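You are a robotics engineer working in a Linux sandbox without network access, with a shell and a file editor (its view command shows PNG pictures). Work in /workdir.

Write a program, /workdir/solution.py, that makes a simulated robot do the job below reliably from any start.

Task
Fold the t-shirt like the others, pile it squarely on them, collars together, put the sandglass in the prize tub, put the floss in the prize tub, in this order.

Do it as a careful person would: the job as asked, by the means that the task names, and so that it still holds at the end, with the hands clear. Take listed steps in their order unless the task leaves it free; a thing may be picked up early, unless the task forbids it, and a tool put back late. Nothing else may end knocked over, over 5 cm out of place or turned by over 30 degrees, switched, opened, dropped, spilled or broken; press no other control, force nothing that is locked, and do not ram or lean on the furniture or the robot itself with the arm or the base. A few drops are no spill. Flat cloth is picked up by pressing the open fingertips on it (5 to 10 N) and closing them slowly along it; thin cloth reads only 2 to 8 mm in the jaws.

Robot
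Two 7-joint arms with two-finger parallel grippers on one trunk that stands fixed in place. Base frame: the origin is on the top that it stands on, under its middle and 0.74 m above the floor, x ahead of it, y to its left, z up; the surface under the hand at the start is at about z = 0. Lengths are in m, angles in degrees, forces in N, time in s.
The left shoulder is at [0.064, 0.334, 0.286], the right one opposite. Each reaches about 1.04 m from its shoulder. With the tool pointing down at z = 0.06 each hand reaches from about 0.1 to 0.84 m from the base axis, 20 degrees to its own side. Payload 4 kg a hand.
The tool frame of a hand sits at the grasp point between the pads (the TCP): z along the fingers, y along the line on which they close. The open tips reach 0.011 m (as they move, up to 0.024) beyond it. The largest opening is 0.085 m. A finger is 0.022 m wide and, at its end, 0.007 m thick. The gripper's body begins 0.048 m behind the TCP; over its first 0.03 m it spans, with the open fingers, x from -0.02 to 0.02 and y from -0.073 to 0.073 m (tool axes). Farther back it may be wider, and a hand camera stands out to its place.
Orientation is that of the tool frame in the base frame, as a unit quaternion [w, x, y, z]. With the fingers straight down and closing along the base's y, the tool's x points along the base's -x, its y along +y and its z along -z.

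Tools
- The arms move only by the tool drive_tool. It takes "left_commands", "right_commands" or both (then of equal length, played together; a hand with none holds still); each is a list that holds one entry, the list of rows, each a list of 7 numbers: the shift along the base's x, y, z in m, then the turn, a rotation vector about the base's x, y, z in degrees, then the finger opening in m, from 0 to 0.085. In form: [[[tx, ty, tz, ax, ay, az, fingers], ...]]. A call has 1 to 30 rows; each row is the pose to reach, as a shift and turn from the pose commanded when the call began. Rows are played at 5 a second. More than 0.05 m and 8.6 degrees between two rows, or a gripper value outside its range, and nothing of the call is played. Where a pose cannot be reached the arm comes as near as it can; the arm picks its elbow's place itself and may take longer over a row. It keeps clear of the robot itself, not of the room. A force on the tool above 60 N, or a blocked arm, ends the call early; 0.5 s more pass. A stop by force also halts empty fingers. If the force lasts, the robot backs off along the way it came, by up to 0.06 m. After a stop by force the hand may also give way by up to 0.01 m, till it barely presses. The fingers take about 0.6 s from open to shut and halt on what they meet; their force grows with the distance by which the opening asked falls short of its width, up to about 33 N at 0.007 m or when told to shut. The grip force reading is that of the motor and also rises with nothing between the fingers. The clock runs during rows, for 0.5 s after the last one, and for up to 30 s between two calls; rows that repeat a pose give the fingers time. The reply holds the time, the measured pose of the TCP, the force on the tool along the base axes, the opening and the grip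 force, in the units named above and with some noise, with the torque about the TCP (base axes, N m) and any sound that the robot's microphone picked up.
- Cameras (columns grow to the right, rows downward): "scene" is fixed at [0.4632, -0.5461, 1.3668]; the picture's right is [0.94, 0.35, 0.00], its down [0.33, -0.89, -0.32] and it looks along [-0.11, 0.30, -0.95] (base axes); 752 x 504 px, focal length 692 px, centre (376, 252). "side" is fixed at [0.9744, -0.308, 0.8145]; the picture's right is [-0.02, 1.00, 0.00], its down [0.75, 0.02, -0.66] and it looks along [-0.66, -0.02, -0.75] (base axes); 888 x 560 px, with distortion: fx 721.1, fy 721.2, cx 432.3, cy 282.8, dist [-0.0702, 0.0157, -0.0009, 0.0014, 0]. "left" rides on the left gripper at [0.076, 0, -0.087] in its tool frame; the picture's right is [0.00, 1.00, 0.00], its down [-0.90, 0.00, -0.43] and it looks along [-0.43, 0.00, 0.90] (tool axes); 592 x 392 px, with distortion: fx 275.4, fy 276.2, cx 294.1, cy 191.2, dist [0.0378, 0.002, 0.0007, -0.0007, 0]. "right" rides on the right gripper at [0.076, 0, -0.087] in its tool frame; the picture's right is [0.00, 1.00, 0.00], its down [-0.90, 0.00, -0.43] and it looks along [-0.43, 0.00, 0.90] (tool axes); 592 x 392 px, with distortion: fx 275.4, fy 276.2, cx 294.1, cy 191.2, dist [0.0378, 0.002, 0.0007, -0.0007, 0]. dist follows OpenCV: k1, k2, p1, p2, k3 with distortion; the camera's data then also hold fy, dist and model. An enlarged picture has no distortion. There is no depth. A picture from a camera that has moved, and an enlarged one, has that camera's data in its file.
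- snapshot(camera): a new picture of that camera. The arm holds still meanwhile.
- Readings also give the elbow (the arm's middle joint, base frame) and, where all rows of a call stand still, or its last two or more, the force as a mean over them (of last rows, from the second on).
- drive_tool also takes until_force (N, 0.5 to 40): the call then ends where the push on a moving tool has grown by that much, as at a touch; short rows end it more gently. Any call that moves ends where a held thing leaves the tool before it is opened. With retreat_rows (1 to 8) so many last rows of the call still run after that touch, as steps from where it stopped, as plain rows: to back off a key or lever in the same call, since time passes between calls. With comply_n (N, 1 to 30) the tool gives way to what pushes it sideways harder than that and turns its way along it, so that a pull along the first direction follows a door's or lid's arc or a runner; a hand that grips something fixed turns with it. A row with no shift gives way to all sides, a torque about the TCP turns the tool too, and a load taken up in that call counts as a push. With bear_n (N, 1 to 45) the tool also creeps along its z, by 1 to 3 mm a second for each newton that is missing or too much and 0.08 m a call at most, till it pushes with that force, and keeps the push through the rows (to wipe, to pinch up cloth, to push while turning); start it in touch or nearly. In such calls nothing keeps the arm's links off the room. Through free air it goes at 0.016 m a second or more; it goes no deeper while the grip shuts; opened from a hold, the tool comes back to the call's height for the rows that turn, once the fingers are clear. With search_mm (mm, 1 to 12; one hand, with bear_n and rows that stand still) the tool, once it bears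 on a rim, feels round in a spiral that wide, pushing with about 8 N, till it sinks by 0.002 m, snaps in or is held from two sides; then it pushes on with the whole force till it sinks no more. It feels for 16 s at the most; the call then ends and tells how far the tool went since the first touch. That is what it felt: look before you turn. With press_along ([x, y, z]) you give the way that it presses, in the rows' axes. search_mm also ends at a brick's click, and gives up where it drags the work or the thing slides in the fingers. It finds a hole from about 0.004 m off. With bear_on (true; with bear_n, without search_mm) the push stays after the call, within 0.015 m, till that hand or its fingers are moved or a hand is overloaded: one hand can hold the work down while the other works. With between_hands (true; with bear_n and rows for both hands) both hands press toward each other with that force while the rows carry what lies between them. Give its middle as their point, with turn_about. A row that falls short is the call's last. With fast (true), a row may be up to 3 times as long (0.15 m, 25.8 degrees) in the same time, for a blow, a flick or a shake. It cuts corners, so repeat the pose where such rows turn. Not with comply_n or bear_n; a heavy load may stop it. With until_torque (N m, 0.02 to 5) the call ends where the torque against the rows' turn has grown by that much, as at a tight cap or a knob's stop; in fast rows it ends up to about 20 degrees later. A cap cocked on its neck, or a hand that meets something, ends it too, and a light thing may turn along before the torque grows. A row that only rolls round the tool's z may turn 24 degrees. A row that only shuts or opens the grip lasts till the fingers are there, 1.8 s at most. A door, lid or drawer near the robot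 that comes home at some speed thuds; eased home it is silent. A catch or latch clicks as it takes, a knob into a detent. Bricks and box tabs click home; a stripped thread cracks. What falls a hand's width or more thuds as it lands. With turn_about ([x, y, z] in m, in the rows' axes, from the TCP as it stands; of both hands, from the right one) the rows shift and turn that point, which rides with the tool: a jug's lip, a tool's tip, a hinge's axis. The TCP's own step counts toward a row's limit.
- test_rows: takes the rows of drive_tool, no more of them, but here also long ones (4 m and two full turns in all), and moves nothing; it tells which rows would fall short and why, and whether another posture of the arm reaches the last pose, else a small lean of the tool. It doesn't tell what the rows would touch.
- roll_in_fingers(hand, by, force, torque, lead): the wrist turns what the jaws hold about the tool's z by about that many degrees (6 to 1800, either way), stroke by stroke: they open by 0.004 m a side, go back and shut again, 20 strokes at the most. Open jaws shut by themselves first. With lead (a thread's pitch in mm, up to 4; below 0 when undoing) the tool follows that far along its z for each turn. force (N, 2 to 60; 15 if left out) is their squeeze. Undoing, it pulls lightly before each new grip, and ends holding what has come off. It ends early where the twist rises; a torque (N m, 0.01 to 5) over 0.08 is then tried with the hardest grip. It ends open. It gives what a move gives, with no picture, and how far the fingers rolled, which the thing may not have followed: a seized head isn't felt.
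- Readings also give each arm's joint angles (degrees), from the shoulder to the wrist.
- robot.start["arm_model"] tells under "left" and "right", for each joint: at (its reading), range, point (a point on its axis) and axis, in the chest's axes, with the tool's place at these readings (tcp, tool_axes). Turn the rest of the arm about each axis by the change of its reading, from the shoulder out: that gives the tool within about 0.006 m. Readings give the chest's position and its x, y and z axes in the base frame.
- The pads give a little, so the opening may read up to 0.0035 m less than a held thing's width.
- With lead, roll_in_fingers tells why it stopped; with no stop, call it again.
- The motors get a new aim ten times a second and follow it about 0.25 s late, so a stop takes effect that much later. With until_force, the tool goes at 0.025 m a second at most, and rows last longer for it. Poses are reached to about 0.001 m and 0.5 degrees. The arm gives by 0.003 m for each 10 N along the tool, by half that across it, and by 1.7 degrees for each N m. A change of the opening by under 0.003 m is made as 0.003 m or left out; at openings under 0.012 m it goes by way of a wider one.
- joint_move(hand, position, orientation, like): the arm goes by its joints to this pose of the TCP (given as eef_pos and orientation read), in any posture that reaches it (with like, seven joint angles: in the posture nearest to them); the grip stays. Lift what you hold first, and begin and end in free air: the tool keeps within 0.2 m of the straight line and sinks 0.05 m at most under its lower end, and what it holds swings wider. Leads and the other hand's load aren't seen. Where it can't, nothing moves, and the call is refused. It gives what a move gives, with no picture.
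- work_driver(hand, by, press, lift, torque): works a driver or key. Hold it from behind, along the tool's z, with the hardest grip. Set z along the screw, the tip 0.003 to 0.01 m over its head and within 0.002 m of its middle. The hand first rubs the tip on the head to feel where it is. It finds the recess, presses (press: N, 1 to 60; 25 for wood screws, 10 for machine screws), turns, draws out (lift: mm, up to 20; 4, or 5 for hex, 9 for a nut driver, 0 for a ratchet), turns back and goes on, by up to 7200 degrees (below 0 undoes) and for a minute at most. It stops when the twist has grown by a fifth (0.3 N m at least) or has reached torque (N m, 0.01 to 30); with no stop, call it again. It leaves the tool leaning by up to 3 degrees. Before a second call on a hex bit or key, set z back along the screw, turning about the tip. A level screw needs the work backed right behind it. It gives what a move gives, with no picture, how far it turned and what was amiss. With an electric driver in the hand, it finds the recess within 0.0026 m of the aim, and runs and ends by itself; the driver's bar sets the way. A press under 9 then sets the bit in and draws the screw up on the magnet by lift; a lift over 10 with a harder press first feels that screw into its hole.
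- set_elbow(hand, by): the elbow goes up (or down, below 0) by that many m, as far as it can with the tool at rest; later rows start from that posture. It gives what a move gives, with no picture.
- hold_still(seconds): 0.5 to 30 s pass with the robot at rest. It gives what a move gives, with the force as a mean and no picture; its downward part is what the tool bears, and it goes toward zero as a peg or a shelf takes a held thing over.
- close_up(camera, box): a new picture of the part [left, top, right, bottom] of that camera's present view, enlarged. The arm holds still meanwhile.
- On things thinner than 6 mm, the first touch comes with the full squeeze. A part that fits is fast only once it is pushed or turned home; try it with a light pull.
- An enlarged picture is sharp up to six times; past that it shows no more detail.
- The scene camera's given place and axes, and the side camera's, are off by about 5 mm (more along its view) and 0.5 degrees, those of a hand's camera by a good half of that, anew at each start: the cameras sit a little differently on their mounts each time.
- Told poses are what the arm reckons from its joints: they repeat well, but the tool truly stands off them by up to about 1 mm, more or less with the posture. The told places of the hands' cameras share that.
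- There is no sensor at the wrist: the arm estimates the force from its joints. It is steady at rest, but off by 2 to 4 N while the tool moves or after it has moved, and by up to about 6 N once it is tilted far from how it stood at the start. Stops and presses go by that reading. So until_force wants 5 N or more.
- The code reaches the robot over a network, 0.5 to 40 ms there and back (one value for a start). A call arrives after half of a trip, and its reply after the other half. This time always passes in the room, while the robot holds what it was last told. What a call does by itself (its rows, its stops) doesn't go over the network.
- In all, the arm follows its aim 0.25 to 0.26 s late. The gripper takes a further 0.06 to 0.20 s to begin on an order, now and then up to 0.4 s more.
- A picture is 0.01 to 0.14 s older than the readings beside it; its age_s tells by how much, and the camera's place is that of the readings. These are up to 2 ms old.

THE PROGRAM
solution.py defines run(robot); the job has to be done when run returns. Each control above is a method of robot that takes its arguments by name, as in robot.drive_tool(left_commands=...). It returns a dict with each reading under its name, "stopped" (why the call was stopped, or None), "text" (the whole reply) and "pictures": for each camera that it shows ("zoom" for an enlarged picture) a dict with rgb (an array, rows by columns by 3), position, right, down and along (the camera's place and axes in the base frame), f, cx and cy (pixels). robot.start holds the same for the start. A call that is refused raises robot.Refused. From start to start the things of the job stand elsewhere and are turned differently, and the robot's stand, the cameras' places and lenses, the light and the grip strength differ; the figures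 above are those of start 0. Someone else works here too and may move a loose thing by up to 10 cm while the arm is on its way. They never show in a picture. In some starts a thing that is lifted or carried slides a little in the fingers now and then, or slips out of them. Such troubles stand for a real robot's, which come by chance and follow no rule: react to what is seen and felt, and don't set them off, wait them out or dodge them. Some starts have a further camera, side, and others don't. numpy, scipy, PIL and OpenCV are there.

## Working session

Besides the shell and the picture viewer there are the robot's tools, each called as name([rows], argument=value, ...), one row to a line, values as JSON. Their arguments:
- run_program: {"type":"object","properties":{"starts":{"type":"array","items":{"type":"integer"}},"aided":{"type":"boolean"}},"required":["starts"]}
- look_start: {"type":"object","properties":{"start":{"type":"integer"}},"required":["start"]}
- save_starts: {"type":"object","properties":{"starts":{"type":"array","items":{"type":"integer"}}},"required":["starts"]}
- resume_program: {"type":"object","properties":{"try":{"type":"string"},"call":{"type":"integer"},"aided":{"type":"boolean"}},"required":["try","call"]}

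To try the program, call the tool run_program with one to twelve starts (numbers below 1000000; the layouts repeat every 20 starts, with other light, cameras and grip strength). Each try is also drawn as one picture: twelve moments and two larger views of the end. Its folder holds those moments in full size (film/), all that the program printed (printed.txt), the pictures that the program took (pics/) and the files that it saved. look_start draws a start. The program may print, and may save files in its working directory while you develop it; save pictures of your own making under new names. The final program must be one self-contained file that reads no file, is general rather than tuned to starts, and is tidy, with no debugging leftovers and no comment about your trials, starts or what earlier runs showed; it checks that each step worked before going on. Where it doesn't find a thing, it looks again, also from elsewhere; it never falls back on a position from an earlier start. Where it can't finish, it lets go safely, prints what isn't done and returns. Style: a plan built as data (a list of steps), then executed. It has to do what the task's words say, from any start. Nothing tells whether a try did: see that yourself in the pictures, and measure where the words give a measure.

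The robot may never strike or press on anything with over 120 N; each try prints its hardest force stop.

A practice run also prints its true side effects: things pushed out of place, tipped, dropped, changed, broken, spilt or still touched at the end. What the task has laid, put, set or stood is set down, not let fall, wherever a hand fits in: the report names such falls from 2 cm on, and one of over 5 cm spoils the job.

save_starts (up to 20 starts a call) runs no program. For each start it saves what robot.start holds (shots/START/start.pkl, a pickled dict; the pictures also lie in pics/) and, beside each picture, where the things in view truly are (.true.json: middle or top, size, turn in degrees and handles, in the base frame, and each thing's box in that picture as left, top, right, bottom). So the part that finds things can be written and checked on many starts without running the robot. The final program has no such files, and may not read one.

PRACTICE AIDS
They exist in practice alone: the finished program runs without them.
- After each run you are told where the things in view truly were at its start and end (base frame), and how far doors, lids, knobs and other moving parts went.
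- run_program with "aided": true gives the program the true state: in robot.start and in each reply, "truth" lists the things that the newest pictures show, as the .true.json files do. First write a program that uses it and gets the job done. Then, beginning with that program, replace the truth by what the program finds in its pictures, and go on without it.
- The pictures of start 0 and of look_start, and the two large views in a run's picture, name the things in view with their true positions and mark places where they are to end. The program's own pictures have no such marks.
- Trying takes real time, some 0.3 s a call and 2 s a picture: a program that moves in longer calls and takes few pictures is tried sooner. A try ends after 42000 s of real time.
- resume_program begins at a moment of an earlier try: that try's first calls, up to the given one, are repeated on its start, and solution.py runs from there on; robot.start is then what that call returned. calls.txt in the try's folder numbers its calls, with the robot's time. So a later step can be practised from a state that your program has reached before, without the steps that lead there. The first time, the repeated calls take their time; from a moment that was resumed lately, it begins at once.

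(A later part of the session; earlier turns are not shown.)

```bash
cd /workdir; sed -n 960,1400p solution.py
```

```text
        closing = [{hand: grip.pose(hand, z, share) + np.r_[0.0006, 0.0006, np.zeros(5)] * (-1) ** k
                    for hand, grip in grips.items()} for k, share in enumerate((0.75, 0.5, 0.3, 0.0, 0.0))]
        self.arms.move({hand: aim() for hand in grips} | {"rows": 2}, *closing, bear_n=7)
        self.arms.laden.update({hand: True for hand in grips})
        if len(self.holders(least)) < len(grips):
            self.release(grips, 0.03, -SWEEP * np.mean([grip.inward for grip in grips.values()], 0), 0.01)
            raise Trouble("the fingers missed the cloth or a part of it")

    def holders(self, least=THIN):
        return [hand for hand in HANDS if self.arms.laden[hand] and self.arms.opening(hand) > least]

    def release(self, hands, opening=0.03, sweep=(0.0, 0.0), rise=0.0):
        """Opens the hands and lifts them; a sweep before that smooths a pinched edge out."""
        swept, clear = {"step": 0.015 + rise / 2}, {}
        for hand in hands:
            pose = self.arms.pose[hand]
            end = pose[:3] + at(sweep, rise)
            swept[hand] = aim(end, lean=least_lean(hand, end, wish=pose[4:6], most=10))
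            clear[hand] = easy(hand, end + (0.12 - rise) * UP, pose[3])
        if not self.arms.move({hand: aim(grip=opening) for hand in hands}, *[swept] * any(sweep), clear, fast=True):
            self.arms.move(clear, fast=True)
        self.arms.laden.update({hand: False for hand in hands})

    def carry(self, legs, least=THIN):
        """Moves held cloth; if that fails, what is still held is laid down in the open."""
        hands = self.holders()
        if not self.arms.move(*legs, fast=True) or self.holders(least) != hands:
            self.lay_aside()
            raise Spoiled("the shirt slipped or the arms were held up")

    def lay_aside(self):
        keeper = self.holders()[:1]
        free = [hand for hand in HANDS if self.arms.laden[hand] and hand not in keeper]
        if free:
            self.release(free)
            self.arms.travel({hand: rest_pose(hand) for hand in free})
        for hand in keeper:
            pose = self.arms.pose[hand].copy()
            for _, target in self.strand_places(hand):
                sling = Sling.of({hand: Grip(pose[:2], pose[3])}, Frame(pose[:2], target.angle))
                legs = sling.laying(pose[:2], target, 0.49, z=pose[2])
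                if self.arms.reaches(*legs) and self.arms.move(*legs, fast=True):
                    self.release(keeper)
                    return

    def lay(self, cloth, options, length):
        """Lays the shirt in the easiest of some ways that is in reach; gives where the hands let go."""
        possible = [option for option in options if option.cost < np.inf]
        for option in sorted(possible, key=lambda option: option.cost)[:12]:
            start, target = option.start, option.target
            whole_turn = target.angle - start.angle
            ends = {hand: target.world(start.local(grip.xy)) for hand, grip in option.grips.items()}
            grips = {hand: replace(grip, yaw=best_yaw(hand, grip.yaw, [(grip.xy, 0), (ends[hand], whole_turn)]))
                     for hand, grip in option.grips.items()}
            sling = Sling.of(grips, start)
            legs = self.approach(grips, (sling.laying(cloth.centre, target, length, option.spare, turn, peel)
                                         for peel in (True, False)[not option.turns_over:] for turn in (0.4, 0.8)))
            if legs:
                self.pinch(grips)
                self.carry(legs)
                by_edge = any(grip.tilt for grip in grips.values())
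                self.release(grips, 0.024 if by_edge else 0.04, -SWEEP * by_edge * toward(target.angle))
                self.places["shirt"] = target.world(((length - option.spare) / 2 - 0.02, 0.0))
                return list(ends.values())
        return None

    # ---- spreading

    def strand_places(self, hand):
        stations = laying_stations({hand: (0.0, 0.0)}, 0.49) + [(0.5, 0.03, {hand: (0, 0), OTHER[hand]: (0.46, 0)})]
        return self.find_places(drape(0.02, 0.5, 0.2), stations, -90 * SIDE[hand] + np.arange(-70, 71, 10), 0.22)

    def lay_by_tip(self, cloth, away_from):
        """Hangs the shirt from its farthest tip and draws it out; the end that trails is then a true corner."""
        tips, options = cloth.contour[::3], []
        for hand in HANDS:
            merit = (norm(tips - away_from) - 2 * np.maximum(0.05 - self.clearance(tips), 0)
                     - 3 * strain(hand, at(tips, ON_CLOTH)) - 0.01 * np.abs(tips[:, 1] - SHOULDER[hand][1]))
            grip = cloth.tip_grip(tips[np.argmax(merit)])
            for cost, target in self.strand_places(hand)[:4]:
                start = Frame(grip.xy, target.angle + wrap(grip.yaw - target.angle))
                options.append(Lay(0.3 * cost - merit.max(), {hand: grip}, start, target))
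        return self.lay(cloth, options, 0.49)

    def lay_by_corners(self, cloth, corners):
        """Hangs the shirt from two of its tips and draws it down toward the robot."""
        grips = [cloth.tip_grip(corner) for corner in corners]
        if not self.has_room(grips):
            return None
        span = norm(grips[0].xy - grips[1].xy)
        stations = laying_stations({hand: (0.0, SIDE[hand] * span / 2) for hand in HANDS}, 0.33)
        stations.append((0.7, 0.03, {hand: (0.29, SIDE[hand] * 0.15) for hand in HANDS}))
        places = self.find_places(drape(span, 0.33, 0.38), stations, range(-50, 51, 10), 0.28)
        orders = [dict(zip(hands, grips)) for hands in itertools.permutations(HANDS)]
        return self.lay(cloth, [Lay(cost + grip_effort(taken), taken, pair_frame(taken), target)
                                for taken in orders for cost, target in places[:4]], 0.33)

    def hem_places(self, half, side, turns_over):
        """Groups of places for a lay by the hem, with the left hand on one side: (added cost, spare length, places).
        Turning the shirt over may tuck a sleeve under it, so that is rather done on the way than in the last lay."""
        held = {hand: (BITE, side * SIDE[hand] * half) for hand in HANDS}
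        if side > 0:
            stations = laying_stations(held, 0.42) + FOLD_STATIONS
            yield 0.7 * turns_over, 0.0, self.find_places(SHIRT, stations, range(-40, 41, 5), 0.36)
        next_holds = [held] if side > 0 else [held, {hand: held[OTHER[hand]] for hand in HANDS}]
        for spare in (0.0, 0.08):
            stations = laying_stations(held, 0.42, spare) + [(2.0, 0.03, holds) for holds in next_holds]
            footprint = np.vstack([np.minimum(SHIRT, (0.44 - spare, 1)), HEM_CORNERS[::-1] - (0.02, 0)])
            angles = (-80, -70, -60, 60, 70, 80) if side > 0 else (90, 100, 260, 270)
            yield 0.5 + spare / 2, spare, self.find_places(footprint, stations, angles, 0.3, 0.06)

    def lay_by_hem(self, cloth, frame):
        """Lays the shirt face down from its hem's corners: ready to fold, or else turned part of the way."""
        grips = cloth.hem_grips(frame)
        if not self.has_room(grips):
            return None
        half, face_up, options = norm(grips[0].xy - grips[1].xy) / 2, cloth.face_up(frame), []
        for hands, side in zip(itertools.permutations(HANDS), (-1, 1) if face_up else (1, -1)):
            taken = dict(zip(hands, grips))
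            start, reaching = pair_frame(taken, side), grip_effort(taken)
            if reaching < np.inf:
                options += [Lay(cost + added + reaching + 3e-4 * abs(target.angle - start.angle), taken, start,
                                target.ahead(BITE), spare, face_up)
                            for added, spare, places in self.hem_places(half, side, face_up)
                            for cost, target in places[:4]]
        return self.lay(cloth, options, 0.42)

    def take_off_pile(self):
        """Takes a badly piled shirt back onto the table."""
        grips = {"left": Grip(self.pile.frame.origin, 180.0)}
        lift = [{"left": easy("left", at(self.pile.frame.origin, 0.4), 180.0), "step": 0.04}]
        if not self.approach(grips, [lift], self.pile.top):
            raise Trouble("the shirt on the pile is out of reach")
        self.pinch(grips, self.pile.top + 0.006)
        self.carry(lift)
        self.lay_aside()
        raise Trouble("the shirt had to be taken off the pile")

    def spread(self):
        """Unfolds the shirt corner by corner until it lies flat and face down with its hem toward the robot."""
        self.survey()
        if self.places["shirt"] is None:
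            self.take_off_pile()
        done, ends = [None], []
        for _ in range(24):
            cloth = self.see_cloth()
            laid_by_hem = done[-1] == "hem"
            whole = cloth.match(BODY, SHIRT, heading(cloth.centre - np.mean(ends, 0)) if laid_by_hem else None)
            frame = whole.frame
            flat = (whole.cover > 0.985 and whole.stray < 0.012 and cloth.hem_error(frame) < 0.02
                    and cloth.sleeves_out(frame))
            if flat and not cloth.face_up(frame) and abs(frame.angle) < 50 and effort(frame, FOLD_STATIONS) < 0.12:
                self.shirt = frame
                return
            for how, lay, handle in self.next_lays(cloth, whole, [cloth.tip_near(end) for end in ends], done):
                ends = lay(cloth, handle)
                if ends:
                    done.append(how)
                    break
            else:
                raise Trouble("no way to lay the shirt is in reach")
        raise Trouble("the shirt does not come to lie flat")

    def next_lays(self, cloth, whole, ends, done):
        """The lays that suit the cloth's shape, the most advanced first: (name, skill, what it takes hold of)."""
        outlines = (LAID_BY_SLEEVES, LAID_ASKEW, LAID_ASKEW * (1, -1)) if 0.45 < whole.cover < 0.9 else ()
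        shapes = [whole] + [cloth.match(outline, outline) for outline in outlines]
        hem = min((shape.frame for shape in shapes[:2]), key=cloth.hem_error)
        again = done[-1] == "hem" and abs(hem.angle) < 50
        if cloth.hem_error(hem) < (0.02 if again else 0.03) and whole.cover > 0.62 and done[-4:] != ["hem"] * 4:
            yield "hem", self.lay_by_hem, hem
        best = max(shapes, key=lambda shape: shape.fit)
        if best.fit > 0.68 and done[-1] != "tip" and done[-2:] != ["sleeves"] * 2:
            yield "sleeves", self.lay_by_corners, [cloth.tip_near(tip) for tip in best.frame.world(SLEEVE_TIPS)]
        if done[-1] == "ends":
            trailing = cloth.contour[np.argmax(np.abs((cloth.contour - ends[0]) @ leftward(ends[1] - ends[0])))]
            partner = ends[int(norm(trailing - ends[1]) > norm(trailing - ends[0]) + 0.08)]
            yield "trailing", self.lay_by_corners, [partner, cloth.tip_near(trailing, 0.03)]
        anchor = ends[0] if done[-1] == "tip" else cloth.centre
        farthest = cloth.contour[np.argmax(norm(cloth.contour - anchor))]
        if done[-1] == "tip" and norm(farthest - anchor) > 0.43:
            yield "ends", self.lay_by_corners, [anchor, farthest]
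        yield "tip", self.lay_by_tip, anchor

    # ---- folding

    def see_shirt(self, core, whole, z, least_cover=0.93, most_stray=0.04):
        """Looks at the shirt, which must have the given outline, and updates its frame."""
        cloth = self.see_cloth(z)
        match = cloth.match(core, whole, self.shirt.angle)
        if match.cover < least_cover or match.stray > most_stray:
            raise Spoiled("the shirt has not the shape that it should have by now")
        self.shirt = match.frame
        return cloth

    def fold_over(self, starts, ends, yaws, inward, end_height, arc=0.88, bite=BITE):
        """Lays an edge over from the starts to the ends, in the shirt's frame, with the cloth hanging plumb."""
        inward, grips, legs = self.shirt.angle + inward, {}, []
        for hand, xy in starts.items():
            xy = self.shirt.world(xy)
            grips[hand] = edge_grip(xy, inward, within_wrist(hand, xy, self.shirt.angle + yaws[hand]), bite)
        if len(grips) == 2 and norm(grips["left"].xy - grips["right"].xy) < 0.18:
            grips = {hand: replace(grip, close_beside=True) for hand, grip in grips.items()}
        ways = {hand: self.shirt.world(xy) - bite * toward(inward) - grips[hand].xy for hand, xy in ends.items()}
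        count = 2 * max(3, round(max(map(norm, ways.values())) / 0.05))
        for share in np.linspace(0, 1, count + 1)[np.r_[1:count + 1, count]]:
            low, rise = ON_CLOTH + (end_height - ON_CLOTH) * share, arc * min(share, 1 - share)
            places = {hand: at(grips[hand].xy + way * share, low + rise * norm(way)) for hand, way in ways.items()}
            legs.append({hand: on_tips(easy(hand, places[hand], grip.yaw)) for hand, grip in grips.items()})
        if not self.approach(grips, [legs]):
            raise Spoiled("the fold is out of reach")
        self.pinch(grips)
        self.carry(legs)
        self.release(grips, 0.024, SWEEP * toward(inward))

    def fold_side(self, side, done):
        """Folds one side with its sleeve onto the back; the sides that are done lie folded already."""
        cloth = self.see_shirt(folded(BODY, done), folded(SHIRT, done), 0.005)
        local = self.shirt.local(cloth.contour)
        sleeve = local[(local[:, 0] > 0.3) & (local[:, 0] < 0.33)]
        tip = sleeve[np.argmax(sleeve @ (0.1, side))]
        near, far = HANDS if side < 0 else HANDS[::-1]
        starts = {near: (0.018, cloth.extent(self.shirt, 1, side, (0.01, 0.035))), far: tip - (0.0, 0.004 * side)}
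        crease = cloth.edge(self.shirt, side, 0.02, 0.16) - side * FLAP
        toward_neck = np.clip(0.8 * (cloth.neck(self.shirt) + side * HALF_WIDTH - crease), -0.01, 0.01)
        creases = {near: crease, far: crease + toward_neck}
        ends = {hand: (a, 2 * creases[hand] - b) for hand, (a, b) in starts.items()}
        self.fold_over(starts, ends, {near: 180, far: 180}, -90 * side, 0.036)

    def tuck_in(self):
        """Folds in what still sticks out at the sides, such as a sleeve that lay under the shirt."""
        for _ in range(3):
            excess, a, b = self.see_shirt(STRIP, STRIP, 0.01).bulge(self.shirt)
            if excess < 0.009:
                return
            hand, side = ("left", 1) if b > 0 else ("right", -1)
            self.fold_over({hand: (a, b)}, {hand: (a, side * 0.03)}, {hand: 180}, -90 * side, 0.042,
                           bite=min(excess, BITE))
        raise Spoiled("something keeps sticking out at the side")

    def fold_half(self):
        """Folds the hem over onto the shoulders."""
        cloth = self.see_shirt(STRIP, STRIP, 0.01)
        shoulders = cloth.extent(self.shirt, 0, 1, (-HALF_WIDTH, HALF_WIDTH)) - 0.022
        starts = {hand: (cloth.extent(self.shirt, 0, -1, (b - 0.01, b + 0.01)), b) for hand, b in HOLDS.items()}
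        self.fold_over(starts, {hand: (shoulders, b) for hand, b in HOLDS.items()}, CAMERAS_APART, 0, 0.044, 0.95)
        self.places["shirt"] = self.shirt.world((0.32, 0.0))

    def pile_up(self):
        """Lifts the folded shirt by its open end and draws it down onto the pile, fold first and front up."""
        self.measure_pile(self.pile.frame.origin)
        cloth = self.see_shirt(PACKET, PACKET, 0.015, 0.9, 0.06)
        frame, top = self.shirt, self.pile.top
        self.check_square(cloth, frame.ahead(PACKET[:, 0].mean()))
        start = frame.ahead(cloth.extent(frame, 0, -1, (-0.07, 0.07)) + HANG)
        bites = {hand: cloth.extent(start, 0, 1, (b - 0.01, b + 0.01)) for hand, b in HOLDS.items()}
        grips = {hand: edge_grip(start.world((bite, HOLDS[hand])), start.angle + 180, start.angle + CAMERAS_APART[hand],
                                 bite, scoop=8) for hand, bite in bites.items()}
        self.pile.frame = self.pile.frame.ahead(-CREEP)
        end = self.pile.frame.ahead(np.mean(list(bites.values())) - self.pile.length / 2 - 0.005)
        over, down = (end.ahead(0.225), top + 0.275, 0, 0.05), (end, top + 0.037, 10, 0.03)
        hanging = [(start.ahead(-0.045), 0.13, 0, 0.04), (start.ahead(-0.155), 0.25, 0, 0.05),
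                   (start.ahead(-0.165), top + 0.275, 0, 0.05)]
        sling = Sling.of(grips, start)
        legs = sling.path(*hanging, *[over] * 6, (end.ahead(0.215), top + 0.216, 0, 0.03),
                          (end.ahead(0.06), top + 0.086, 6, 0.03), down, down)
        if not self.approach(grips, [legs]):
            raise Trouble("the way to the pile is out of reach")
        self.pinch(grips, least=THICK)
        lifted = len(sling.path(*hanging))
        self.carry(legs[:lifted], 0.9 * THICK)
        self.carry(legs[lifted:])
        self.release(HANDS, 0.03, -0.04 * toward(end.angle), 0.015)

    def smooth_collar(self):
        """Strokes the piled shirt's collar with spread fingertips, lower each time, until it lies over the others."""
        frame = self.pile.frame
        for level in self.pile.top - np.array(STROKE_DEPTHS):
            places = (at(frame.world((a, 0.0)), level + z) for a, z in COLLAR_STROKE)
            above, down, end, clear = ({"left": on_tips(easy("left", p, frame.angle + 180, 0.07))} for p in places)
            if self.arms.travel(above | {"right": rest_pose("right")}):
                self.arms.move(down | {"step": 0.03}, down, end | {"step": 0.015}, clear)
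            cloth = self.see_pile()
            if cloth.neckline(frame, rectangle(-0.07, 0.03, -0.04, 0.04), NECKLINES[0])[1] < -0.025:
                self.check_pile(cloth)
                return
        raise Spoiled("the collar does not come to lie over the others")

    def see_pile(self):
        picture = self.eyes.look(self.pile.frame.origin, 0.52, ["left"])
        rgb, seen = top_view([picture], self.pile.top + 0.012)
        found = blobs(orange(rgb) & seen & self.pile.zone(0.15), 0.015)
        if not found:
            raise Spoiled("the pile is not in view")
        return Cloth(found[0], rgb)

    def check_pile(self, cloth):
        """Makes sure that the shirt lies square on the pile with its print smooth and in its place."""
        self.check_square(cloth, self.pile.frame)
        tooth = self.pile.frame.local(points_of(cloth.print))
        if area_of(cloth.print) < 0.0043 or (np.abs(tooth.mean(0) - (0.038, 0)) > 0.02).any():
            raise Spoiled("the front of the folded shirt is not smooth and straight")

    def check_square(self, cloth, frame):
        """Makes sure that cloth is a folded shirt of the pile's size, square about a frame's origin."""
        outline, size = frame.local(cloth.contour), np.array([self.pile.length, self.pile.width]) + 0.01
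        if (np.abs(outline) > size / 2 + 0.021).any():
            raise Spoiled("the folded shirt does not lie square")
        edges = {side: cloth.edge(frame, side, -0.08, 0.08) for side in (1, -1)}
        sticking_out = max((side * (outline[:, 1] - b)).max() for side, b in edges.items())
        if edges[1] - edges[-1] > size[1] + 0.02 or sticking_out > 0.015:
            raise Spoiled("something sticks out of the folded shirt")

    # ---- the prizes

    def sign_of(self, name, picture, z, near):
        """The points of a thing's colour in a picture, taken at the height z, or None."""
        rgb, seen = top_view([picture], z)
        colour, least = SIGNS[name]
        found = blobs(colour(rgb) & seen & (distance_to(painted(near + rectangle(0, RES, 0, RES))) < 0.2), least / 2)
        if not found:
            return None
        close = grown(found[0], 0.055)
        return np.vstack([points_of(blob) for blob in found if (blob & close).any()])

    def find(self, name, z, hand="right"):
        """Brings the camera straight over a thing; gives its box, with the picture."""
        for _ in range(6):
            picture = self.eyes.look(self.places[name], z + 0.26, [hand])
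            points = self.sign_of(name, picture, z, self.places[name])
            if points is None:
                self.survey()
                continue
            frame, length, width = enclosing_box(points)
            off, self.places[name] = norm(frame.origin - self.places[name]), frame.origin
            if off < 0.015:
                return frame, length, width, picture
        raise Trouble(f"the {name} cannot be found")

    def still_at(self, name, hand, z, frame, length, width):
        """Whether a thing, seen from where the hand is now, still lies in its box."""
        points = self.sign_of(name, self.eyes.picture(hand, NEAR_BOX), z, frame.origin)
        if points is None:
            return False
        inside = (np.abs(frame.local(points)) < (length / 2 + 0.008, width / 2 + 0.008)).all(1)
        return inside.mean() > (0.9 if name == "tub" else 0.4)

    def touch_down(self, hand, z, step):
        """Lowers a hand to a height or until it meets something; tells if it met something."""
        self.arms.move({hand: aim(at(self.arms.pose[hand], z)), "step": step}, until_force=6)
        return bool(self.arms.last["stopped"])

    def grasp(self, name, hand):
        """Takes a prize across its narrow side; gives its height and the height of the TCP over its foot."""
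        prize = PRIZES[name]
        frame, length, width, picture = self.find(name, FLOOR + prize.height, hand)
        slim = length > 1.45 * width
        standing = slim == (name == "floss")
        height = prize.height if standing else 0.022
        if not standing:
            frame, length, width = enclosing_box(self.sign_of(name, picture, height, frame.origin))
        neighbour = self.sign_of(prize.neighbour, picture, RIM, frame.origin)
        way = frame.angle if slim or not standing or neighbour is None else heading(neighbour.mean(0) - frame.origin)
        level = FLOOR + max(height - 0.01, 0.024)
        hover = easy(hand, at(frame.origin, FLOOR + height + 0.06), best_yaw(hand, way, [(frame.origin, 0)]), OPEN)
        if not self.arms.travel({hand: hover}):
            raise Trouble(f"the hand does not get to the {name}")
        if not self.still_at(name, hand, FLOOR + height, frame, length, width):
            raise Trouble(f"the {name} has moved")
        self.arms.move({hand: aim(at(frame.origin, FLOOR + height + 0.035), grip=min(width + 0.026, OPEN))})
        if self.touch_down(hand, level, 0.005) and self.arms.position(hand)[2] > level + 0.008:
            self.release([hand], OPEN)
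            raise Trouble(f"the fingers met something on their way to the {name}")
        shut = max(width - 0.012, 0.0)
        self.arms.move({hand: aim(grip=shut), "rows": 2})
        self.arms.laden[hand] = True
        if self.arms.opening(hand) < shut + 0.003:
            self.release([hand], width + 0.026)
            raise Trouble(f"the fingers missed the {name}")
        return self.arms.position(hand)[2] - FLOOR

    def check_held(self, name, hand):
        if self.arms.opening(hand) < self.arms.pose[hand][6] + 0.003:
            self.release([hand], 0.05)
            raise Trouble(f"the {name} slipped from the fingers")

    def in_tub(self, name, tub, picture):
        points = self.sign_of(name, picture, RIM, tub.origin)
        return points is not None and (np.abs(tub.local(points.mean(0))) < (0.052, 0.048)).all()

    def spots_in_tub(self, name, tub, picture):
        """The prize's spots in the tub's quarters, in the tub's frame, the one farthest from the other prize first."""
        prize = PRIZES[name]
        other = self.places[prize.neighbour]
        if self.in_tub(prize.neighbour, tub, picture):
            other = self.sign_of(prize.neighbour, picture, RIM, tub.origin)
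        spots = np.array(list(itertools.product((1, -1), repeat=2))) * prize.spot
        return sorted(spots, key=lambda spot: -np.min(norm(tub.world(spot) - other)))

    def put_in_tub(self, name):
        """Sets a prize down on the tub's floor and makes sure that it is there."""
        hand = "right"
        tub, length, width, picture = self.find("tub", RIM, hand)
        if self.in_tub(name, tub, picture):
            return
        spots = self.spots_in_tub(name, tub, picture)
        hang = self.grasp(name, hand)
        high = FLOOR + PRIZES["sandglass"].height + hang + 0.025
        for _ in range(6):
            xy = tub.world(spots[0])
            over_spot = easy(hand, at(xy, high), best_yaw(hand, tub.angle, [(xy, 0)]))
            for pose in (aim(at(self.arms.pose[hand], high)), over_spot):
                self.arms.move({hand: pose})
                self.check_held(name, hand)
            if not self.still_at("tub", hand, RIM, tub, length, width):
                moved, length, width, _ = self.find("tub", RIM, hand)
                tub = Frame(moved.origin, tub.angle + wrap(moved.angle - tub.angle, 180))
                continue
            self.touch_down(hand, FLOOR + hang - 0.005, 0.005)
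            self.check_held(name, hand)
            if self.arms.position(hand)[2] < FLOOR + hang + 0.02:
                break
            spots = spots[1:] + spots[:1]
        else:
            raise Trouble(f"there is no room in the tub for the {name}")
        self.release([hand], self.arms.opening(hand) + 0.012)
        self.places[name] = xy
        tub, _, _, picture = self.find("tub", RIM, hand)
        if not self.in_tub(name, tub, picture):
            raise Trouble(f"the {name} is not in the tub")

    def stand_clear(self):
        """Lets go of whatever is held, low over the table, and takes the hands away."""
        for hand in HANDS:
            if self.arms.laden[hand]:
                self.touch_down(hand, 0.035, 0.005)
                self.release([hand], 0.05)
        self.arms.travel({hand: rest_pose(hand) for hand in HANDS})


# ---------------------------------------------------------------- the plan
```

run_program(starts=[280,282,283,284,287,289,290,293,296,297,299,301], aided=false)

```text
start 280: the program ran to its end; ended at 305 s after 187 calls; force stops 0; side effects: none; picture: runs/044_start280/film.png
truly, at the start (base frame, m): orange t-shirt middle [0.423, -0.061, 0.032], its own corners (two of the hem, then the upper outer ends) [[0.344, -0.065, 0.001], [0.416, -0.057, 0.001], [0.472, -0.159, 0.001], [0.368, 0.016, 0.001]], the middle of its top edge [0.507, -0.083, 0.005], 20% lying open; sandglass middle [0.536, -0.327, 0.041], turned -43.0 degrees; prize tub top [0.384, -0.394, 0.006], turned 111.0 degrees; floss middle [0.582, -0.369, 0.027], turned -43.0 degrees; prize tub middle [0.384, -0.394, 0.019], turned 111.0 degrees; white gift tray middle [0.561, -0.35, 0.006], turned -43.0 degrees
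truly, at the end (base frame, m): orange t-shirt middle [0.45, 0.377, 0.064], its own corners (two of the hem, then the upper outer ends) [[0.395, 0.309, 0.06], [0.346, 0.355, 0.062], [0.399, 0.399, 0.068], [0.464, 0.336, 0.06]], the middle of its top edge [0.356, 0.315, 0.053], 28% lying open; sandglass middle [0.359, -0.383, 0.041], turned -69.0 degrees; prize tub top [0.384, -0.394, 0.006], turned 111.0 degrees; floss middle [0.398, -0.415, 0.027], turned -69.0 degrees; folded orange t-shirt middle [0.438, 0.369, 0.041], turned 122.0 degrees; folded orange t-shirt middle [0.443, 0.371, 0.02], turned 119.0 degrees; white pile board middle [0.451, 0.372, 0.005], turned 120.0 degrees; prize tub middle [0.384, -0.394, 0.019], turned 111.0 degrees; white gift tray middle [0.561, -0.35, 0.006], turned -43.0 degrees

start 282: the program ran to its end; ended at 294 s after 192 calls; force stops 0; side effects: none; picture: runs/044_start282/film.png
truly, at the start (base frame, m): orange t-shirt middle [0.467, -0.079, 0.032], its own corners (two of the hem, then the upper outer ends) [[0.546, -0.075, 0.001], [0.474, -0.083, 0.001], [0.418, 0.019, 0.001], [0.522, -0.156, 0.001]], the middle of its top edge [0.383, -0.057, 0.005], 21% lying open; sandglass middle [0.577, -0.342, 0.041], turned 43.0 degrees; prize tub top [0.447, -0.36, 0.006], turned 78.0 degrees; floss middle [0.622, -0.3, 0.027], turned 43.0 degrees; prize tub middle [0.447, -0.36, 0.019], turned 78.0 degrees; white gift tray middle [0.602, -0.319, 0.006], turned 43.0 degrees
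truly, at the end (base frame, m): orange t-shirt middle [0.519, 0.35, 0.065], its own corners (two of the hem, then the upper outer ends) [[0.428, 0.285, 0.065], [0.419, 0.361, 0.071], [0.512, 0.378, 0.057], [0.54, 0.318, 0.066]], the middle of its top edge [0.414, 0.348, 0.066], 27% lying open; sandglass middle [0.424, -0.381, 0.041], turned 78.0 degrees; prize tub top [0.447, -0.36, 0.006], turned 78.0 degrees; floss middle [0.458, -0.342, 0.027], turned 78.0 degrees; folded orange t-shirt middle [0.515, 0.339, 0.041], turned 102.0 degrees; prize tub middle [0.447, -0.36, 0.019], turned 78.0 degrees; folded orange t-shirt middle [0.516, 0.329, 0.02], turned 100.0 degrees; white pile board middle [0.527, 0.338, 0.005], turned 101.0 degrees; white gift tray middle [0.602, -0.319, 0.006], turned 43.0 degrees

start 283: the program ran to its end; ended at 314 s after 214 calls; force stops 0; side effects: none; picture: runs/044_start283/film.png
truly, at the start (base frame, m): orange t-shirt middle [0.42, -0.107, 0.035], its own corners (two of the hem, then the upper outer ends) [[0.427, -0.063, 0.001], [0.447, -0.113, 0.002], [0.429, -0.223, 0.001], [0.362, -0.067, 0.001]], the middle of its top edge [0.419, -0.137, 0.056], 19% lying open; sandglass middle [0.579, -0.453, 0.041], turned -84.0 degrees; prize tub top [0.45, -0.384, 0.006], turned -93.0 degrees; floss middle [0.585, -0.515, 0.027], turned -84.0 degrees; prize tub middle [0.45, -0.384, 0.019], turned -93.0 degrees; white gift tray middle [0.582, -0.487, 0.006], turned -84.0 degrees
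truly, at the end (base frame, m): orange t-shirt middle [0.462, 0.327, 0.064], its own corners (two of the hem, then the upper outer ends) [[0.388, 0.253, 0.061], [0.361, 0.325, 0.061], [0.442, 0.364, 0.06], [0.421, 0.33, 0.078]], the middle of its top edge [0.367, 0.267, 0.053], 27% lying open; sandglass middle [0.435, -0.357, 0.041], turned -93.0 degrees; prize tub top [0.45, -0.384, 0.006], turned -93.0 degrees; floss middle [0.458, -0.404, 0.027], turned -93.0 degrees; folded orange t-shirt middle [0.44, 0.32, 0.041], turned 121.0 degrees; folded orange t-shirt middle [0.445, 0.321, 0.02], turned 118.0 degrees; prize tub middle [0.45, -0.384, 0.019], turned -93.0 degrees; white pile board middle [0.453, 0.321, 0.005], turned 120.0 degrees; white gift tray middle [0.582, -0.487, 0.006], turned -84.0 degrees; locker six door middle [0.194, 0.678, 0.367], turned to 0.0 degrees (shut 0.0, open 88.0)
truly, parts that move: locker six door turns from 0 (shut) to 88 (open) degrees: 0 at the start, 0 to 0 on the way, 0 at the end

start 284: the program ran to its end; ended at 288 s after 179 calls; force stops 0; side effects: none; picture: runs/044_start284/film.png
truly, at the start (base frame, m): orange t-shirt middle [0.423, -0.111, 0.032], its own corners (two of the hem, then the upper outer ends) [[0.344, -0.115, 0.001], [0.416, -0.107, 0.001], [0.472, -0.209, 0.001], [0.368, -0.034, 0.001]], the middle of its top edge [0.507, -0.133, 0.005], 20% lying open; sandglass middle [0.582, -0.39, 0.041], turned -132.0 degrees; prize tub top [0.38, -0.437, 0.006], turned 104.0 degrees; floss middle [0.541, -0.436, 0.027], turned -132.0 degrees; prize tub middle [0.38, -0.437, 0.019], turned 104.0 degrees; white gift tray middle [0.559, -0.415, 0.006], turned -132.0 degrees
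truly, at the end (base frame, m): orange t-shirt middle [0.45, 0.327, 0.065], its own corners (two of the hem, then the upper outer ends) [[0.35, 0.312, 0.062], [0.379, 0.355, 0.061], [0.448, 0.364, 0.064], [0.45, 0.303, 0.06]], the middle of its top edge [0.348, 0.353, 0.059], 25% lying open; sandglass middle [0.358, -0.42, 0.041], turned 103.0 degrees; prize tub top [0.38, -0.437, 0.006], turned 104.0 degrees; floss middle [0.393, -0.458, 0.027], turned 104.0 degrees; folded orange t-shirt middle [0.428, 0.328, 0.041], turned 80.0 degrees; folded orange t-shirt middle [0.43, 0.33, 0.02], turned 78.0 degrees; white pile board middle [0.436, 0.323, 0.005], turned 79.0 degrees; prize tub middle [0.38, -0.437, 0.019], turned 104.0 degrees; white gift tray middle [0.559, -0.415, 0.006], turned -132.0 degrees

start 287: the program ran to its end; ended at 526 s after 330 calls; force stops 0; side effects: none; picture: runs/044_start287/film.png
truly, at the start (base frame, m): orange t-shirt middle [0.42, -0.033, 0.035], its own corners (two of the hem, then the upper outer ends) [[0.413, -0.077, 0.001], [0.393, -0.027, 0.002], [0.411, 0.083, 0.001], [0.478, -0.073, 0.001]], the middle of its top edge [0.421, -0.003, 0.056], 18% lying open; sandglass middle [0.539, -0.237, 0.041], turned -90.0 degrees; prize tub top [0.397, -0.289, 0.006], turned 73.0 degrees; floss middle [0.538, -0.299, 0.027], turned -90.0 degrees
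truly, at the end (base frame, m): orange t-shirt middle [0.513, 0.412, 0.066], its own corners (two of the hem, then the upper outer ends) [[0.413, 0.43, 0.068], [0.437, 0.466, 0.071], [0.462, 0.361, 0.065], [0.524, 0.41, 0.077]], the middle of its top edge [0.412, 0.442, 0.072], 24% lying open; sandglass middle [0.371, -0.305, 0.041], turned -106.0 degrees; prize tub top [0.397, -0.289, 0.006], turned 73.0 degrees; floss middle [0.407, -0.266, 0.027], turned -107.0 degrees; folded orange t-shirt middle [0.5, 0.42, 0.041], turned 74.0 degrees; folded orange t-shirt middle [0.5, 0.416, 0.02], turned 73.0 degrees; white pile board middle [0.511, 0.406, 0.005], turned 76.0 degrees; prize tub middle [0.397, -0.289, 0.019], turned 73.0 degrees; white gift tray middle [0.539, -0.271, 0.006], turned -90.0 degrees
truly, parts that move: locker six door turns from 0 (shut) to 88 (open) degrees: 0 at the start, 0 to 0 on the way, 0 at the end; lab mailer left inner wall turns from 90 (shut) to 0 (open) degrees: 0 at the start, 0 to 0 on the way, 0 at the end
smooth its collar onto the others: the folded shirt does not lie square
spread the t-shirt face down: the shirt had to be taken off the pile
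fold in its left side: the fingers missed the cloth or a part of it

start 289: the program ran to its end; ended at 245 s after 171 calls; force stops 0; side effects: none; picture: runs/044_start289/film.png
truly, at the start (base frame, m): orange t-shirt middle [0.423, -0.111, 0.032], its own corners (two of the hem, then the upper outer ends) [[0.344, -0.115, 0.001], [0.416, -0.107, 0.001], [0.472, -0.209, 0.001], [0.368, -0.034, 0.001]], the middle of its top edge [0.507, -0.133, 0.005], 20% lying open; sandglass middle [0.527, -0.405, 0.041], turned -38.0 degrees; prize tub top [0.396, -0.437, 0.006], turned 99.0 degrees; floss middle [0.576, -0.443, 0.027], turned -38.0 degrees; prize tub middle [0.396, -0.437, 0.019], turned 99.0 degrees; white gift tray middle [0.554, -0.426, 0.006], turned -38.0 degrees; folded orange t-shirt middle [0.49, 0.302, 0.041], turned 82.0 degrees; folded orange t-shirt middle [0.492, 0.304, 0.02], turned 79.0 degrees
truly, at the end (base frame, m): orange t-shirt middle [0.489, 0.303, 0.065], its own corners (two of the hem, then the upper outer ends) [[0.386, 0.289, 0.059], [0.412, 0.344, 0.065], [0.496, 0.322, 0.062], [0.482, 0.345, 0.071]], the middle of its top edge [0.382, 0.32, 0.053], 26% lying open; sandglass middle [0.378, -0.414, 0.041], turned -81.0 degrees; prize tub top [0.396, -0.437, 0.006], turned 99.0 degrees; floss middle [0.41, -0.455, 0.027], turned -81.0 degrees; folded orange t-shirt middle [0.48, 0.304, 0.041], turned 82.0 degrees; folded orange t-shirt middle [0.482, 0.307, 0.02], turned 80.0 degrees; prize tub middle [0.396, -0.437, 0.019], turned 99.0 degrees; white pile board middle [0.492, 0.298, 0.005], turned 80.0 degrees; white gift tray middle [0.554, -0.426, 0.006], turned -38.0 degrees; locker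 six door middle [0.194, 0.678, 0.367], turned to 0.0 degrees (shut 0.0, open 88.0)
truly, parts that move: locker six door turns from 0 (shut) to 88 (open) degrees: 0 at the start, 0 to 0 on the way, 0 at the end

start 290: the program ran to its end; ended at 332 s after 203 calls; force stops 0; side effects: none; picture: runs/044_start290/film.png
truly, at the start (base frame, m): orange t-shirt middle [0.47, -0.033, 0.035], its own corners (two of the hem, then the upper outer ends) [[0.463, -0.077, 0.001], [0.443, -0.027, 0.002], [0.461, 0.083, 0.001], [0.528, -0.073, 0.001]], the middle of its top edge [0.471, -0.003, 0.056], 18% lying open; sandglass middle [0.63, -0.298, 0.041], turned 146.0 degrees; prize tub top [0.425, -0.341, 0.006], turned 104.0 degrees; floss middle [0.579, -0.263, 0.027], turned 146.0 degrees; prize tub middle [0.425, -0.341, 0.019], turned 104.0 degrees; white gift tray middle [0.602, -0.279, 0.006], turned 146.0 degrees
truly, at the end (base frame, m): orange t-shirt middle [0.492, 0.366, 0.065], its own corners (two of the hem, then the upper outer ends) [[0.378, 0.359, 0.058], [0.43, 0.439, 0.059], [0.451, 0.379, 0.066], [0.461, 0.318, 0.061]], the middle of its top edge [0.402, 0.411, 0.064], 27% lying open; sandglass middle [0.416, -0.37, 0.041], turned 104.0 degrees; prize tub top [0.425, -0.341, 0.006], turned 104.0 degrees; floss middle [0.428, -0.32, 0.027], turned 104.0 degrees; folded orange t-shirt middle [0.474, 0.373, 0.041], turned 65.0 degrees; folded orange t-shirt middle [0.476, 0.364, 0.02], turned 62.0 degrees; prize tub middle [0.425, -0.341, 0.019], turned 104.0 degrees; white pile board middle [0.484, 0.365, 0.005], turned 65.0 degrees; white gift tray middle [0.602, -0.279, 0.006], turned 146.0 degrees

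start 293: the program ran to its end; ended at 323 s after 193 calls; force stops 0; side effects: none; picture: runs/044_start293/film.png
truly, at the start (base frame, m): orange t-shirt middle [0.37, -0.033, 0.035], its own corners (two of the hem, then the upper outer ends) [[0.363, -0.077, 0.001], [0.343, -0.027, 0.002], [0.361, 0.083, 0.001], [0.428, -0.073, 0.001]], the middle of its top edge [0.371, -0.003, 0.056], 18% lying open; sandglass middle [0.56, -0.409, 0.041], turned 151.0 degrees; prize tub top [0.354, -0.339, 0.006], turned 80.0 degrees; floss middle [0.506, -0.379, 0.027], turned 151.0 degrees; white gift tray middle [0.531, -0.392, 0.006], turned 151.0 degrees; prize tub middle [0.354, -0.339, 0.019], turned 80.0 degrees
truly, at the end (base frame, m): orange t-shirt middle [0.424, 0.414, 0.065], its own corners (two of the hem, then the upper outer ends) [[0.356, 0.337, 0.064], [0.333, 0.393, 0.057], [0.39, 0.44, 0.061], [0.434, 0.359, 0.061]], the middle of its top edge [0.325, 0.355, 0.056], 27% lying open; sandglass middle [0.338, -0.309, 0.041], turned -99.0 degrees; prize tub top [0.354, -0.339, 0.006], turned 80.0 degrees; floss middle [0.356, -0.359, 0.027], turned -100.0 degrees; folded orange t-shirt middle [0.409, 0.405, 0.041], turned 122.0 degrees; folded orange t-shirt middle [0.413, 0.407, 0.02], turned 119.0 degrees; white pile board middle [0.42, 0.408, 0.005], turned 120.0 degrees; white gift tray middle [0.531, -0.392, 0.006], turned 151.0 degrees; prize tub middle [0.354, -0.339, 0.019], turned 80.0 degrees

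start 296: the program ran to its end; ended at 278 s after 171 calls; force stops 0; side effects: none; picture: runs/044_start296/film.png
truly, at the start (base frame, m): orange t-shirt middle [0.423, -0.011, 0.032], its own corners (two of the hem, then the upper outer ends) [[0.344, -0.015, 0.001], [0.416, -0.007, 0.001], [0.472, -0.109, 0.001], [0.368, 0.066, 0.001]], the middle of its top edge [0.507, -0.033, 0.005], 20% lying open; sandglass middle [0.585, -0.325, 0.041], turned -98.0 degrees; prize tub top [0.405, -0.319, 0.006], turned 55.0 degrees; floss middle [0.575, -0.386, 0.027], turned -98.0 degrees; white gift tray middle [0.58, -0.358, 0.006], turned -98.0 degrees; prize tub middle [0.405, -0.319, 0.019], turned 55.0 degrees
truly, at the end (base frame, m): orange t-shirt middle [0.437, 0.384, 0.065], its own corners (two of the hem, then the upper outer ends) [[0.337, 0.355, 0.061], [0.352, 0.416, 0.064], [0.431, 0.405, 0.067], [0.443, 0.356, 0.061]], the middle of its top edge [0.329, 0.398, 0.06], 26% lying open; sandglass middle [0.375, -0.33, 0.041], turned -115.0 degrees; prize tub top [0.405, -0.319, 0.006], turned 55.0 degrees; floss middle [0.422, -0.305, 0.027], turned -125.0 degrees; folded orange t-shirt middle [0.407, 0.384, 0.041], turned 87.0 degrees; folded orange t-shirt middle [0.409, 0.384, 0.02], turned 84.0 degrees; white pile board middle [0.422, 0.379, 0.005], turned 85.0 degrees; prize tub middle [0.405, -0.319, 0.019], turned 55.0 degrees; white gift tray middle [0.58, -0.358, 0.006], turned -98.0 degrees

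start 297: the program ran to its end; ended at 664 s after 380 calls; force stops 0; side effects: none; picture: runs/044_start297/film.png
truly, at the start (base frame, m): orange t-shirt middle [0.47, 0.067, 0.035], its own corners (two of the hem, then the upper outer ends) [[0.463, 0.023, 0.001], [0.443, 0.073, 0.002], [0.461, 0.183, 0.001], [0.528, 0.027, 0.001]], the middle of its top edge [0.471, 0.097, 0.056], 18% lying open; sandglass middle [0.609, -0.221, 0.041], turned 104.0 degrees; prize tub top [0.435, -0.248, 0.006], turned 74.0 degrees; floss middle [0.594, -0.161, 0.027], turned 104.0 degrees; prize tub middle [0.435, -0.248, 0.019], turned 74.0 degrees; white gift tray middle [0.601, -0.188, 0.006], turned 104.0 degrees
truly, at the end (base frame, m): orange t-shirt middle [0.493, 0.512, 0.065], its own corners (two of the hem, then the upper outer ends) [[0.414, 0.449, 0.062], [0.413, 0.525, 0.062], [0.463, 0.56, 0.061], [0.482, 0.46, 0.061]], the middle of its top edge [0.387, 0.487, 0.053], 26% lying open; sandglass middle [0.41, -0.272, 0.041], turned -106.0 degrees; prize tub top [0.435, -0.248, 0.006], turned 74.0 degrees; floss middle [0.449, -0.231, 0.027], turned 74.0 degrees; folded orange t-shirt middle [0.482, 0.511, 0.041], turned 108.0 degrees; prize tub middle [0.435, -0.248, 0.019], turned 74.0 degrees; folded orange t-shirt middle [0.485, 0.505, 0.02], turned 106.0 degrees; white pile board middle [0.498, 0.512, 0.005], turned 105.0 degrees; white gift tray middle [0.601, -0.188, 0.006], turned 104.0 degrees
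smooth its collar onto the others: the front of the folded shirt is not smooth and straight
spread the t-shirt face down: the shirt had to be taken off the pile

start 299: the program ran to its end; ended at 361 s after 222 calls; force stops 0; side effects: none; picture: runs/044_start299/film.png
truly, at the start (base frame, m): orange t-shirt middle [0.47, 0.017, 0.035], its own corners (two of the hem, then the upper outer ends) [[0.463, -0.027, 0.001], [0.443, 0.023, 0.002], [0.461, 0.133, 0.001], [0.528, -0.023, 0.001]], the middle of its top edge [0.471, 0.047, 0.056], 18% lying open; sandglass middle [0.656, -0.346, 0.041], turned -140.0 degrees; prize tub top [0.456, -0.236, 0.006], turned 88.0 degrees; floss middle [0.609, -0.386, 0.027], turned -140.0 degrees; prize tub middle [0.456, -0.236, 0.019], turned 88.0 degrees; white gift tray middle [0.63, -0.368, 0.006], turned -140.0 degrees
truly, at the end (base frame, m): orange t-shirt middle [0.581, 0.424, 0.065], its own corners (two of the hem, then the upper outer ends) [[0.485, 0.396, 0.061], [0.484, 0.439, 0.062], [0.568, 0.379, 0.06], [0.558, 0.419, 0.063]], the middle of its top edge [0.473, 0.42, 0.061], 25% lying open; sandglass middle [0.442, -0.211, 0.041], turned -94.0 degrees; prize tub top [0.456, -0.236, 0.006], turned 88.0 degrees; floss middle [0.465, -0.258, 0.027], turned -92.0 degrees; folded orange t-shirt middle [0.571, 0.425, 0.041], turned 89.0 degrees; folded orange t-shirt middle [0.573, 0.424, 0.02], turned 86.0 degrees; prize tub middle [0.456, -0.236, 0.019], turned 88.0 degrees; white pile board middle [0.581, 0.422, 0.005], turned 87.0 degrees; white gift tray middle [0.63, -0.368, 0.006], turned -140.0 degrees
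truly, parts that move: locker six door turns from 0 (shut) to 88 (open) degrees: 0 at the start, 0 to 0 on the way, 0 at the end

start 301: the program ran to its end; ended at 247 s after 165 calls; force stops 0; side effects: none; picture: runs/044_start301/film.png
truly, at the start (base frame, m): orange t-shirt middle [0.467, 0.021, 0.032], its own corners (two of the hem, then the upper outer ends) [[0.546, 0.025, 0.001], [0.474, 0.017, 0.001], [0.418, 0.119, 0.001], [0.522, -0.056, 0.001]], the middle of its top edge [0.383, 0.043, 0.005], 21% lying open; sandglass middle [0.606, -0.323, 0.041], turned -90.0 degrees; prize tub top [0.454, -0.288, 0.006], turned 106.0 degrees; floss middle [0.605, -0.385, 0.027], turned -90.0 degrees; white gift tray middle [0.605, -0.357, 0.006], turned -90.0 degrees; prize tub middle [0.454, -0.288, 0.019], turned 106.0 degrees
truly, at the end (base frame, m): orange t-shirt middle [0.532, 0.473, 0.065], its own corners (two of the hem, then the upper outer ends) [[0.437, 0.442, 0.065], [0.442, 0.489, 0.061], [0.54, 0.502, 0.066], [0.507, 0.52, 0.065]], the middle of its top edge [0.424, 0.475, 0.055], 25% lying open; sandglass middle [0.43, -0.273, 0.041], turned 106.0 degrees; prize tub top [0.454, -0.288, 0.006], turned 106.0 degrees; floss middle [0.466, -0.305, 0.027], turned -75.0 degrees; folded orange t-shirt middle [0.531, 0.476, 0.041], turned 92.0 degrees; prize tub middle [0.454, -0.288, 0.019], turned 106.0 degrees; folded orange t-shirt middle [0.532, 0.471, 0.02], turned 90.0 degrees; white pile board middle [0.536, 0.472, 0.005], turned 90.0 degrees; white gift tray middle [0.605, -0.357, 0.006], turned -90.0 degrees
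```

```bash
cd /workdir; cat dev/meas.py; cat dev/packets.py
```

```text
# usage: meas.py RUN  start:pile_x,pile_y,turn,board_x,board_y ...   draws the true pile rectangle on the top view
import sys,glob,json,cv2,numpy as np,importlib.util
sp=importlib.util.spec_from_file_location('S','/workdir/old/clean_035.py'); S=importlib.util.module_from_spec(sp); sys.modules['S']=S; sp.loader.exec_module(S)
sys.path.insert(0,'/workdir/dev')
from mont import mont
def load(f,gain=None):
    p={k:np.array(v) for k,v in json.load(open(f[:-4]+'.json')).items()}
    rgb=cv2.imread(f)[...,::-1].copy()
    gain=110./S.table_colour(rgb) if gain is None else gain
    p['rgb']=np.clip(rgb*gain,0,255).astype(np.uint8); return p,gain
ims=[]
for arg in sys.argv[2:]:
    s,v=arg.split(':'); x,y,t,bx,by=map(float,v.split(','))
    fs=sorted(glob.glob(f'/workdir/runs/{sys.argv[1]}_start{s}/pics/*zoom.png'))
    gain=load(fs[0])[1]
    near=[f for f in fs if np.hypot(*(np.array(json.load(open(f[:-4]+'.json'))['position'][:2])-(bx,by)))<0.07]
    pre,post=(load(f,gain)[0] for f in near[-2:])
    rgb,seen=S.top_view([pre],0.01)
    zone=S.painted(S.Frame(np.array([bx,by]),t-90).world(S.rectangle(-.15,.15,-.135,.135)))
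    g=cv2.GaussianBlur(rgb,(0,0),1).astype(float)
    o=S.orange(rgb)&zone
    ring=S.grown(o,0.012)&~S.grown(o,0.004); lv=np.percentile(g[ring][:,0],70)
    B=S.Frame(np.array([bx,by]),t-92); L,W=.25,.22; G=np.log(g[...,0]+4)
    pi,po=(np.array([(sg*(.125+e),u*.22) for sg in(1,-1) for u in np.linspace(-.4,.4,30)]+[(u*.25,sg*(.11+e)) for sg in(1,-1) for u in np.linspace(-.4,.4,30)]) for e in(-.003,.001))
    def sc(d):
        f=S.Frame(B.origin+d[:2],B.angle+d[2]); return np.clip(S.sample(G,f.world(pi),1)-S.sample(G,f.world(po),1),0,1).mean()
    bias=max((np.array([i,j,k]) for i in np.arange(-.01,.0101,.001) for j in np.arange(-.01,.0101,.001) for k in(-1,0,1,2)),key=sc)[:2]
    r2,_=S.top_view([pre],0.04); l=S.Frame(B.origin+bias,t-90).local(S.contour_of(S.orange(r2)&zone))
    print('   pile before, from board middle: a %.3f %.3f b %.3f %.3f'%(l[:,0].min(),l[:,0].max(),l[:,1].min(),l[:,1].max()),'true after',np.round(S.Frame(B.origin,t-90).local((x,y)),3))
    ok=abs(L-0.25)<0.007 and abs(W-0.22)<0.007
    if not ok: bias=np.zeros(2)
    F=S.Frame(np.array([x,y])+bias,t-90)
    rgb,seen=S.top_view([post],0.06)
    c=S.Cloth(S.blobs(S.orange(rgb)&zone,0.015)[0],rgb); l=F.local(c.contour)
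    print(s,'board %.3f %.3f'%(L,W),ok,'bias',np.round(bias,4),'beyond pile edges (mm): collar %.0f fold %.0f right %.0f left %.0f'%tuple(1000*np.array([-l[:,0].min()-.1145,l[:,0].max()-.1145,-l[:,1].min()-.0945,l[:,1].max()-.0945])))
    a,b=np.meshgrid(np.linspace(.15,-.15,600),np.linspace(.15,-.15,600),indexing='ij')
    P=S.at(F.world(np.stack([a,b],-1)),0.06)-post['position']; d=P@post['along']
    im=cv2.remap(post['rgb'][...,::-1].copy(),np.float32(P@post['right']/d*post['f']+post['cx']),np.float32(P@post['down']/d*post['f']+post['cy']),cv2.INTER_CUBIC)
    for mg,col in((0,(255,0,0)),(.025,(0,160,0)),(-.025,(0,160,0))):
        cv2.rectangle(im,(int(300-2000*(.0945+mg)),int(300-2000*(.1145+mg))),(int(300+2000*(.0945+mg)),int(300+2000*(.1145+mg))),col,1)
    cv2.putText(im,s,(5,18),0,0.7,(0,0,255),2); ims.append(im)
mont(ims,'/workdir/v/m.png',4,480)
import sys,glob,json,cv2,numpy as np,importlib.util
sp=importlib.util.spec_from_file_location('S','/workdir/old/clean_035.py'); S=importlib.util.module_from_spec(sp); sys.modules['S']=S; sp.loader.exec_module(S)
sys.path.insert(0,'/workdir/dev')
from mont import mont
def load(f,gain=None):
    p={k:np.array(v) for k,v in json.load(open(f[:-4]+'.json')).items()}
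    rgb=cv2.imread(f)[...,::-1].copy()
    gain=110./S.table_colour(rgb) if gain is None else gain
    p['rgb']=np.clip(rgb*gain,0,255).astype(np.uint8); return p,gain
def crop(p,F,z):
    a,b=np.meshgrid(np.linspace(.14,-.14,420),np.linspace(.12,-.12,360),indexing='ij')
    P=S.at(F.world(np.stack([a,b],-1)),z)-p['position']; d=P@p['along']
    return cv2.remap(p['rgb'][...,::-1].copy(),np.float32(P@p['right']/d*p['f']+p['cx']),np.float32(P@p['down']/d*p['f']+p['cy']),cv2.INTER_CUBIC)
ims=[]
for d in sys.argv[1:]:
    fs=sorted(glob.glob(d+'/pics/*zoom.png')); gain=load(fs[0])[1]
    pos=[np.array(json.load(open(f[:-4]+'.json'))['position']) for f in fs]
    pile=[q[1]>0.27 and 0.42<q[2]<0.53 for q in pos]
    for i in range(3,len(fs)-2):
        if pile[i] and not pile[i+1] and pile[i+2]:
            pre,post=load(fs[i],gain)[0],load(fs[i+2],gain)[0]; pk=load(fs[i+1])[0]
            mask,tooth=S.folded_shirts(*S.top_view([pre],0.05))[0]
            F,L,W=S.enclosing_box(S.contour_of(mask)); F.angle=S.wrap(F.angle+180*(F.local(S.points_of(tooth)).mean(0)[0]<0))
            t0=F.local(S.points_of(tooth)).mean(0)
            rgb,seen=S.top_view([pk],0.015); c=S.Cloth(S.blobs(S.orange(rgb)&seen&~S.Pile(F,L,W,.05).zone(.03),0.01)[0],rgb)
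            f=c.match(S.PACKET,S.PACKET,0).frame; l=f.local(c.contour); a0=c.extent(f,0,-1,(-.07,.07))
            sh=[c.extent(f,0,1,(b-.01,b+.01))-a0 for b in(.065,-.065)]+[c.extent(f,0,1,(-.07,.07))-a0]
            rgb,seen=S.top_view([post],0.062); c2=S.Cloth(S.blobs(S.orange(rgb)&seen,0.015)[0],rgb); l2=F.local(c2.contour)
            T=F.local(S.points_of(c2.print)).mean(0) if c2.print.any() else np.zeros(2)
            P=S.inner_points(S.rectangle(-0.07,0.03,-0.04,0.04),0.002); sm=c2.seams()
            sc=np.max([S.sample(sm,S.Frame(F.world(P)[:,None],F.angle+tn).world(S.NECKLINES[0])).mean(1) for tn in range(-12,13,6)],0)
            print(d[-3:],'neck %.3f %.3f score %.2f'%(*(P[np.argmax(sc)]+(0.008,0)),sc.max()),end='  ')
            print(d[-3:],'packet %.3f at holds %.3f %.3f ext %.3f | pile a %.3f %.3f tooth %.3f %.3f (others %.3f %.3f)'%(np.ptp(l[:,0]),*sh,l2[:,0].min(),l2[:,0].max(),*T,*t0))
            im=np.hstack([crop(pk,S.Frame(f.world((a0+.113,0)),f.angle+180),.015),crop(post,F,.062)]); cv2.putText(im,d[-3:],(5,22),0,0.8,(0,0,255),2); ims.append(im)
mont(ims,'/workdir/v/m.png',4,480)
```

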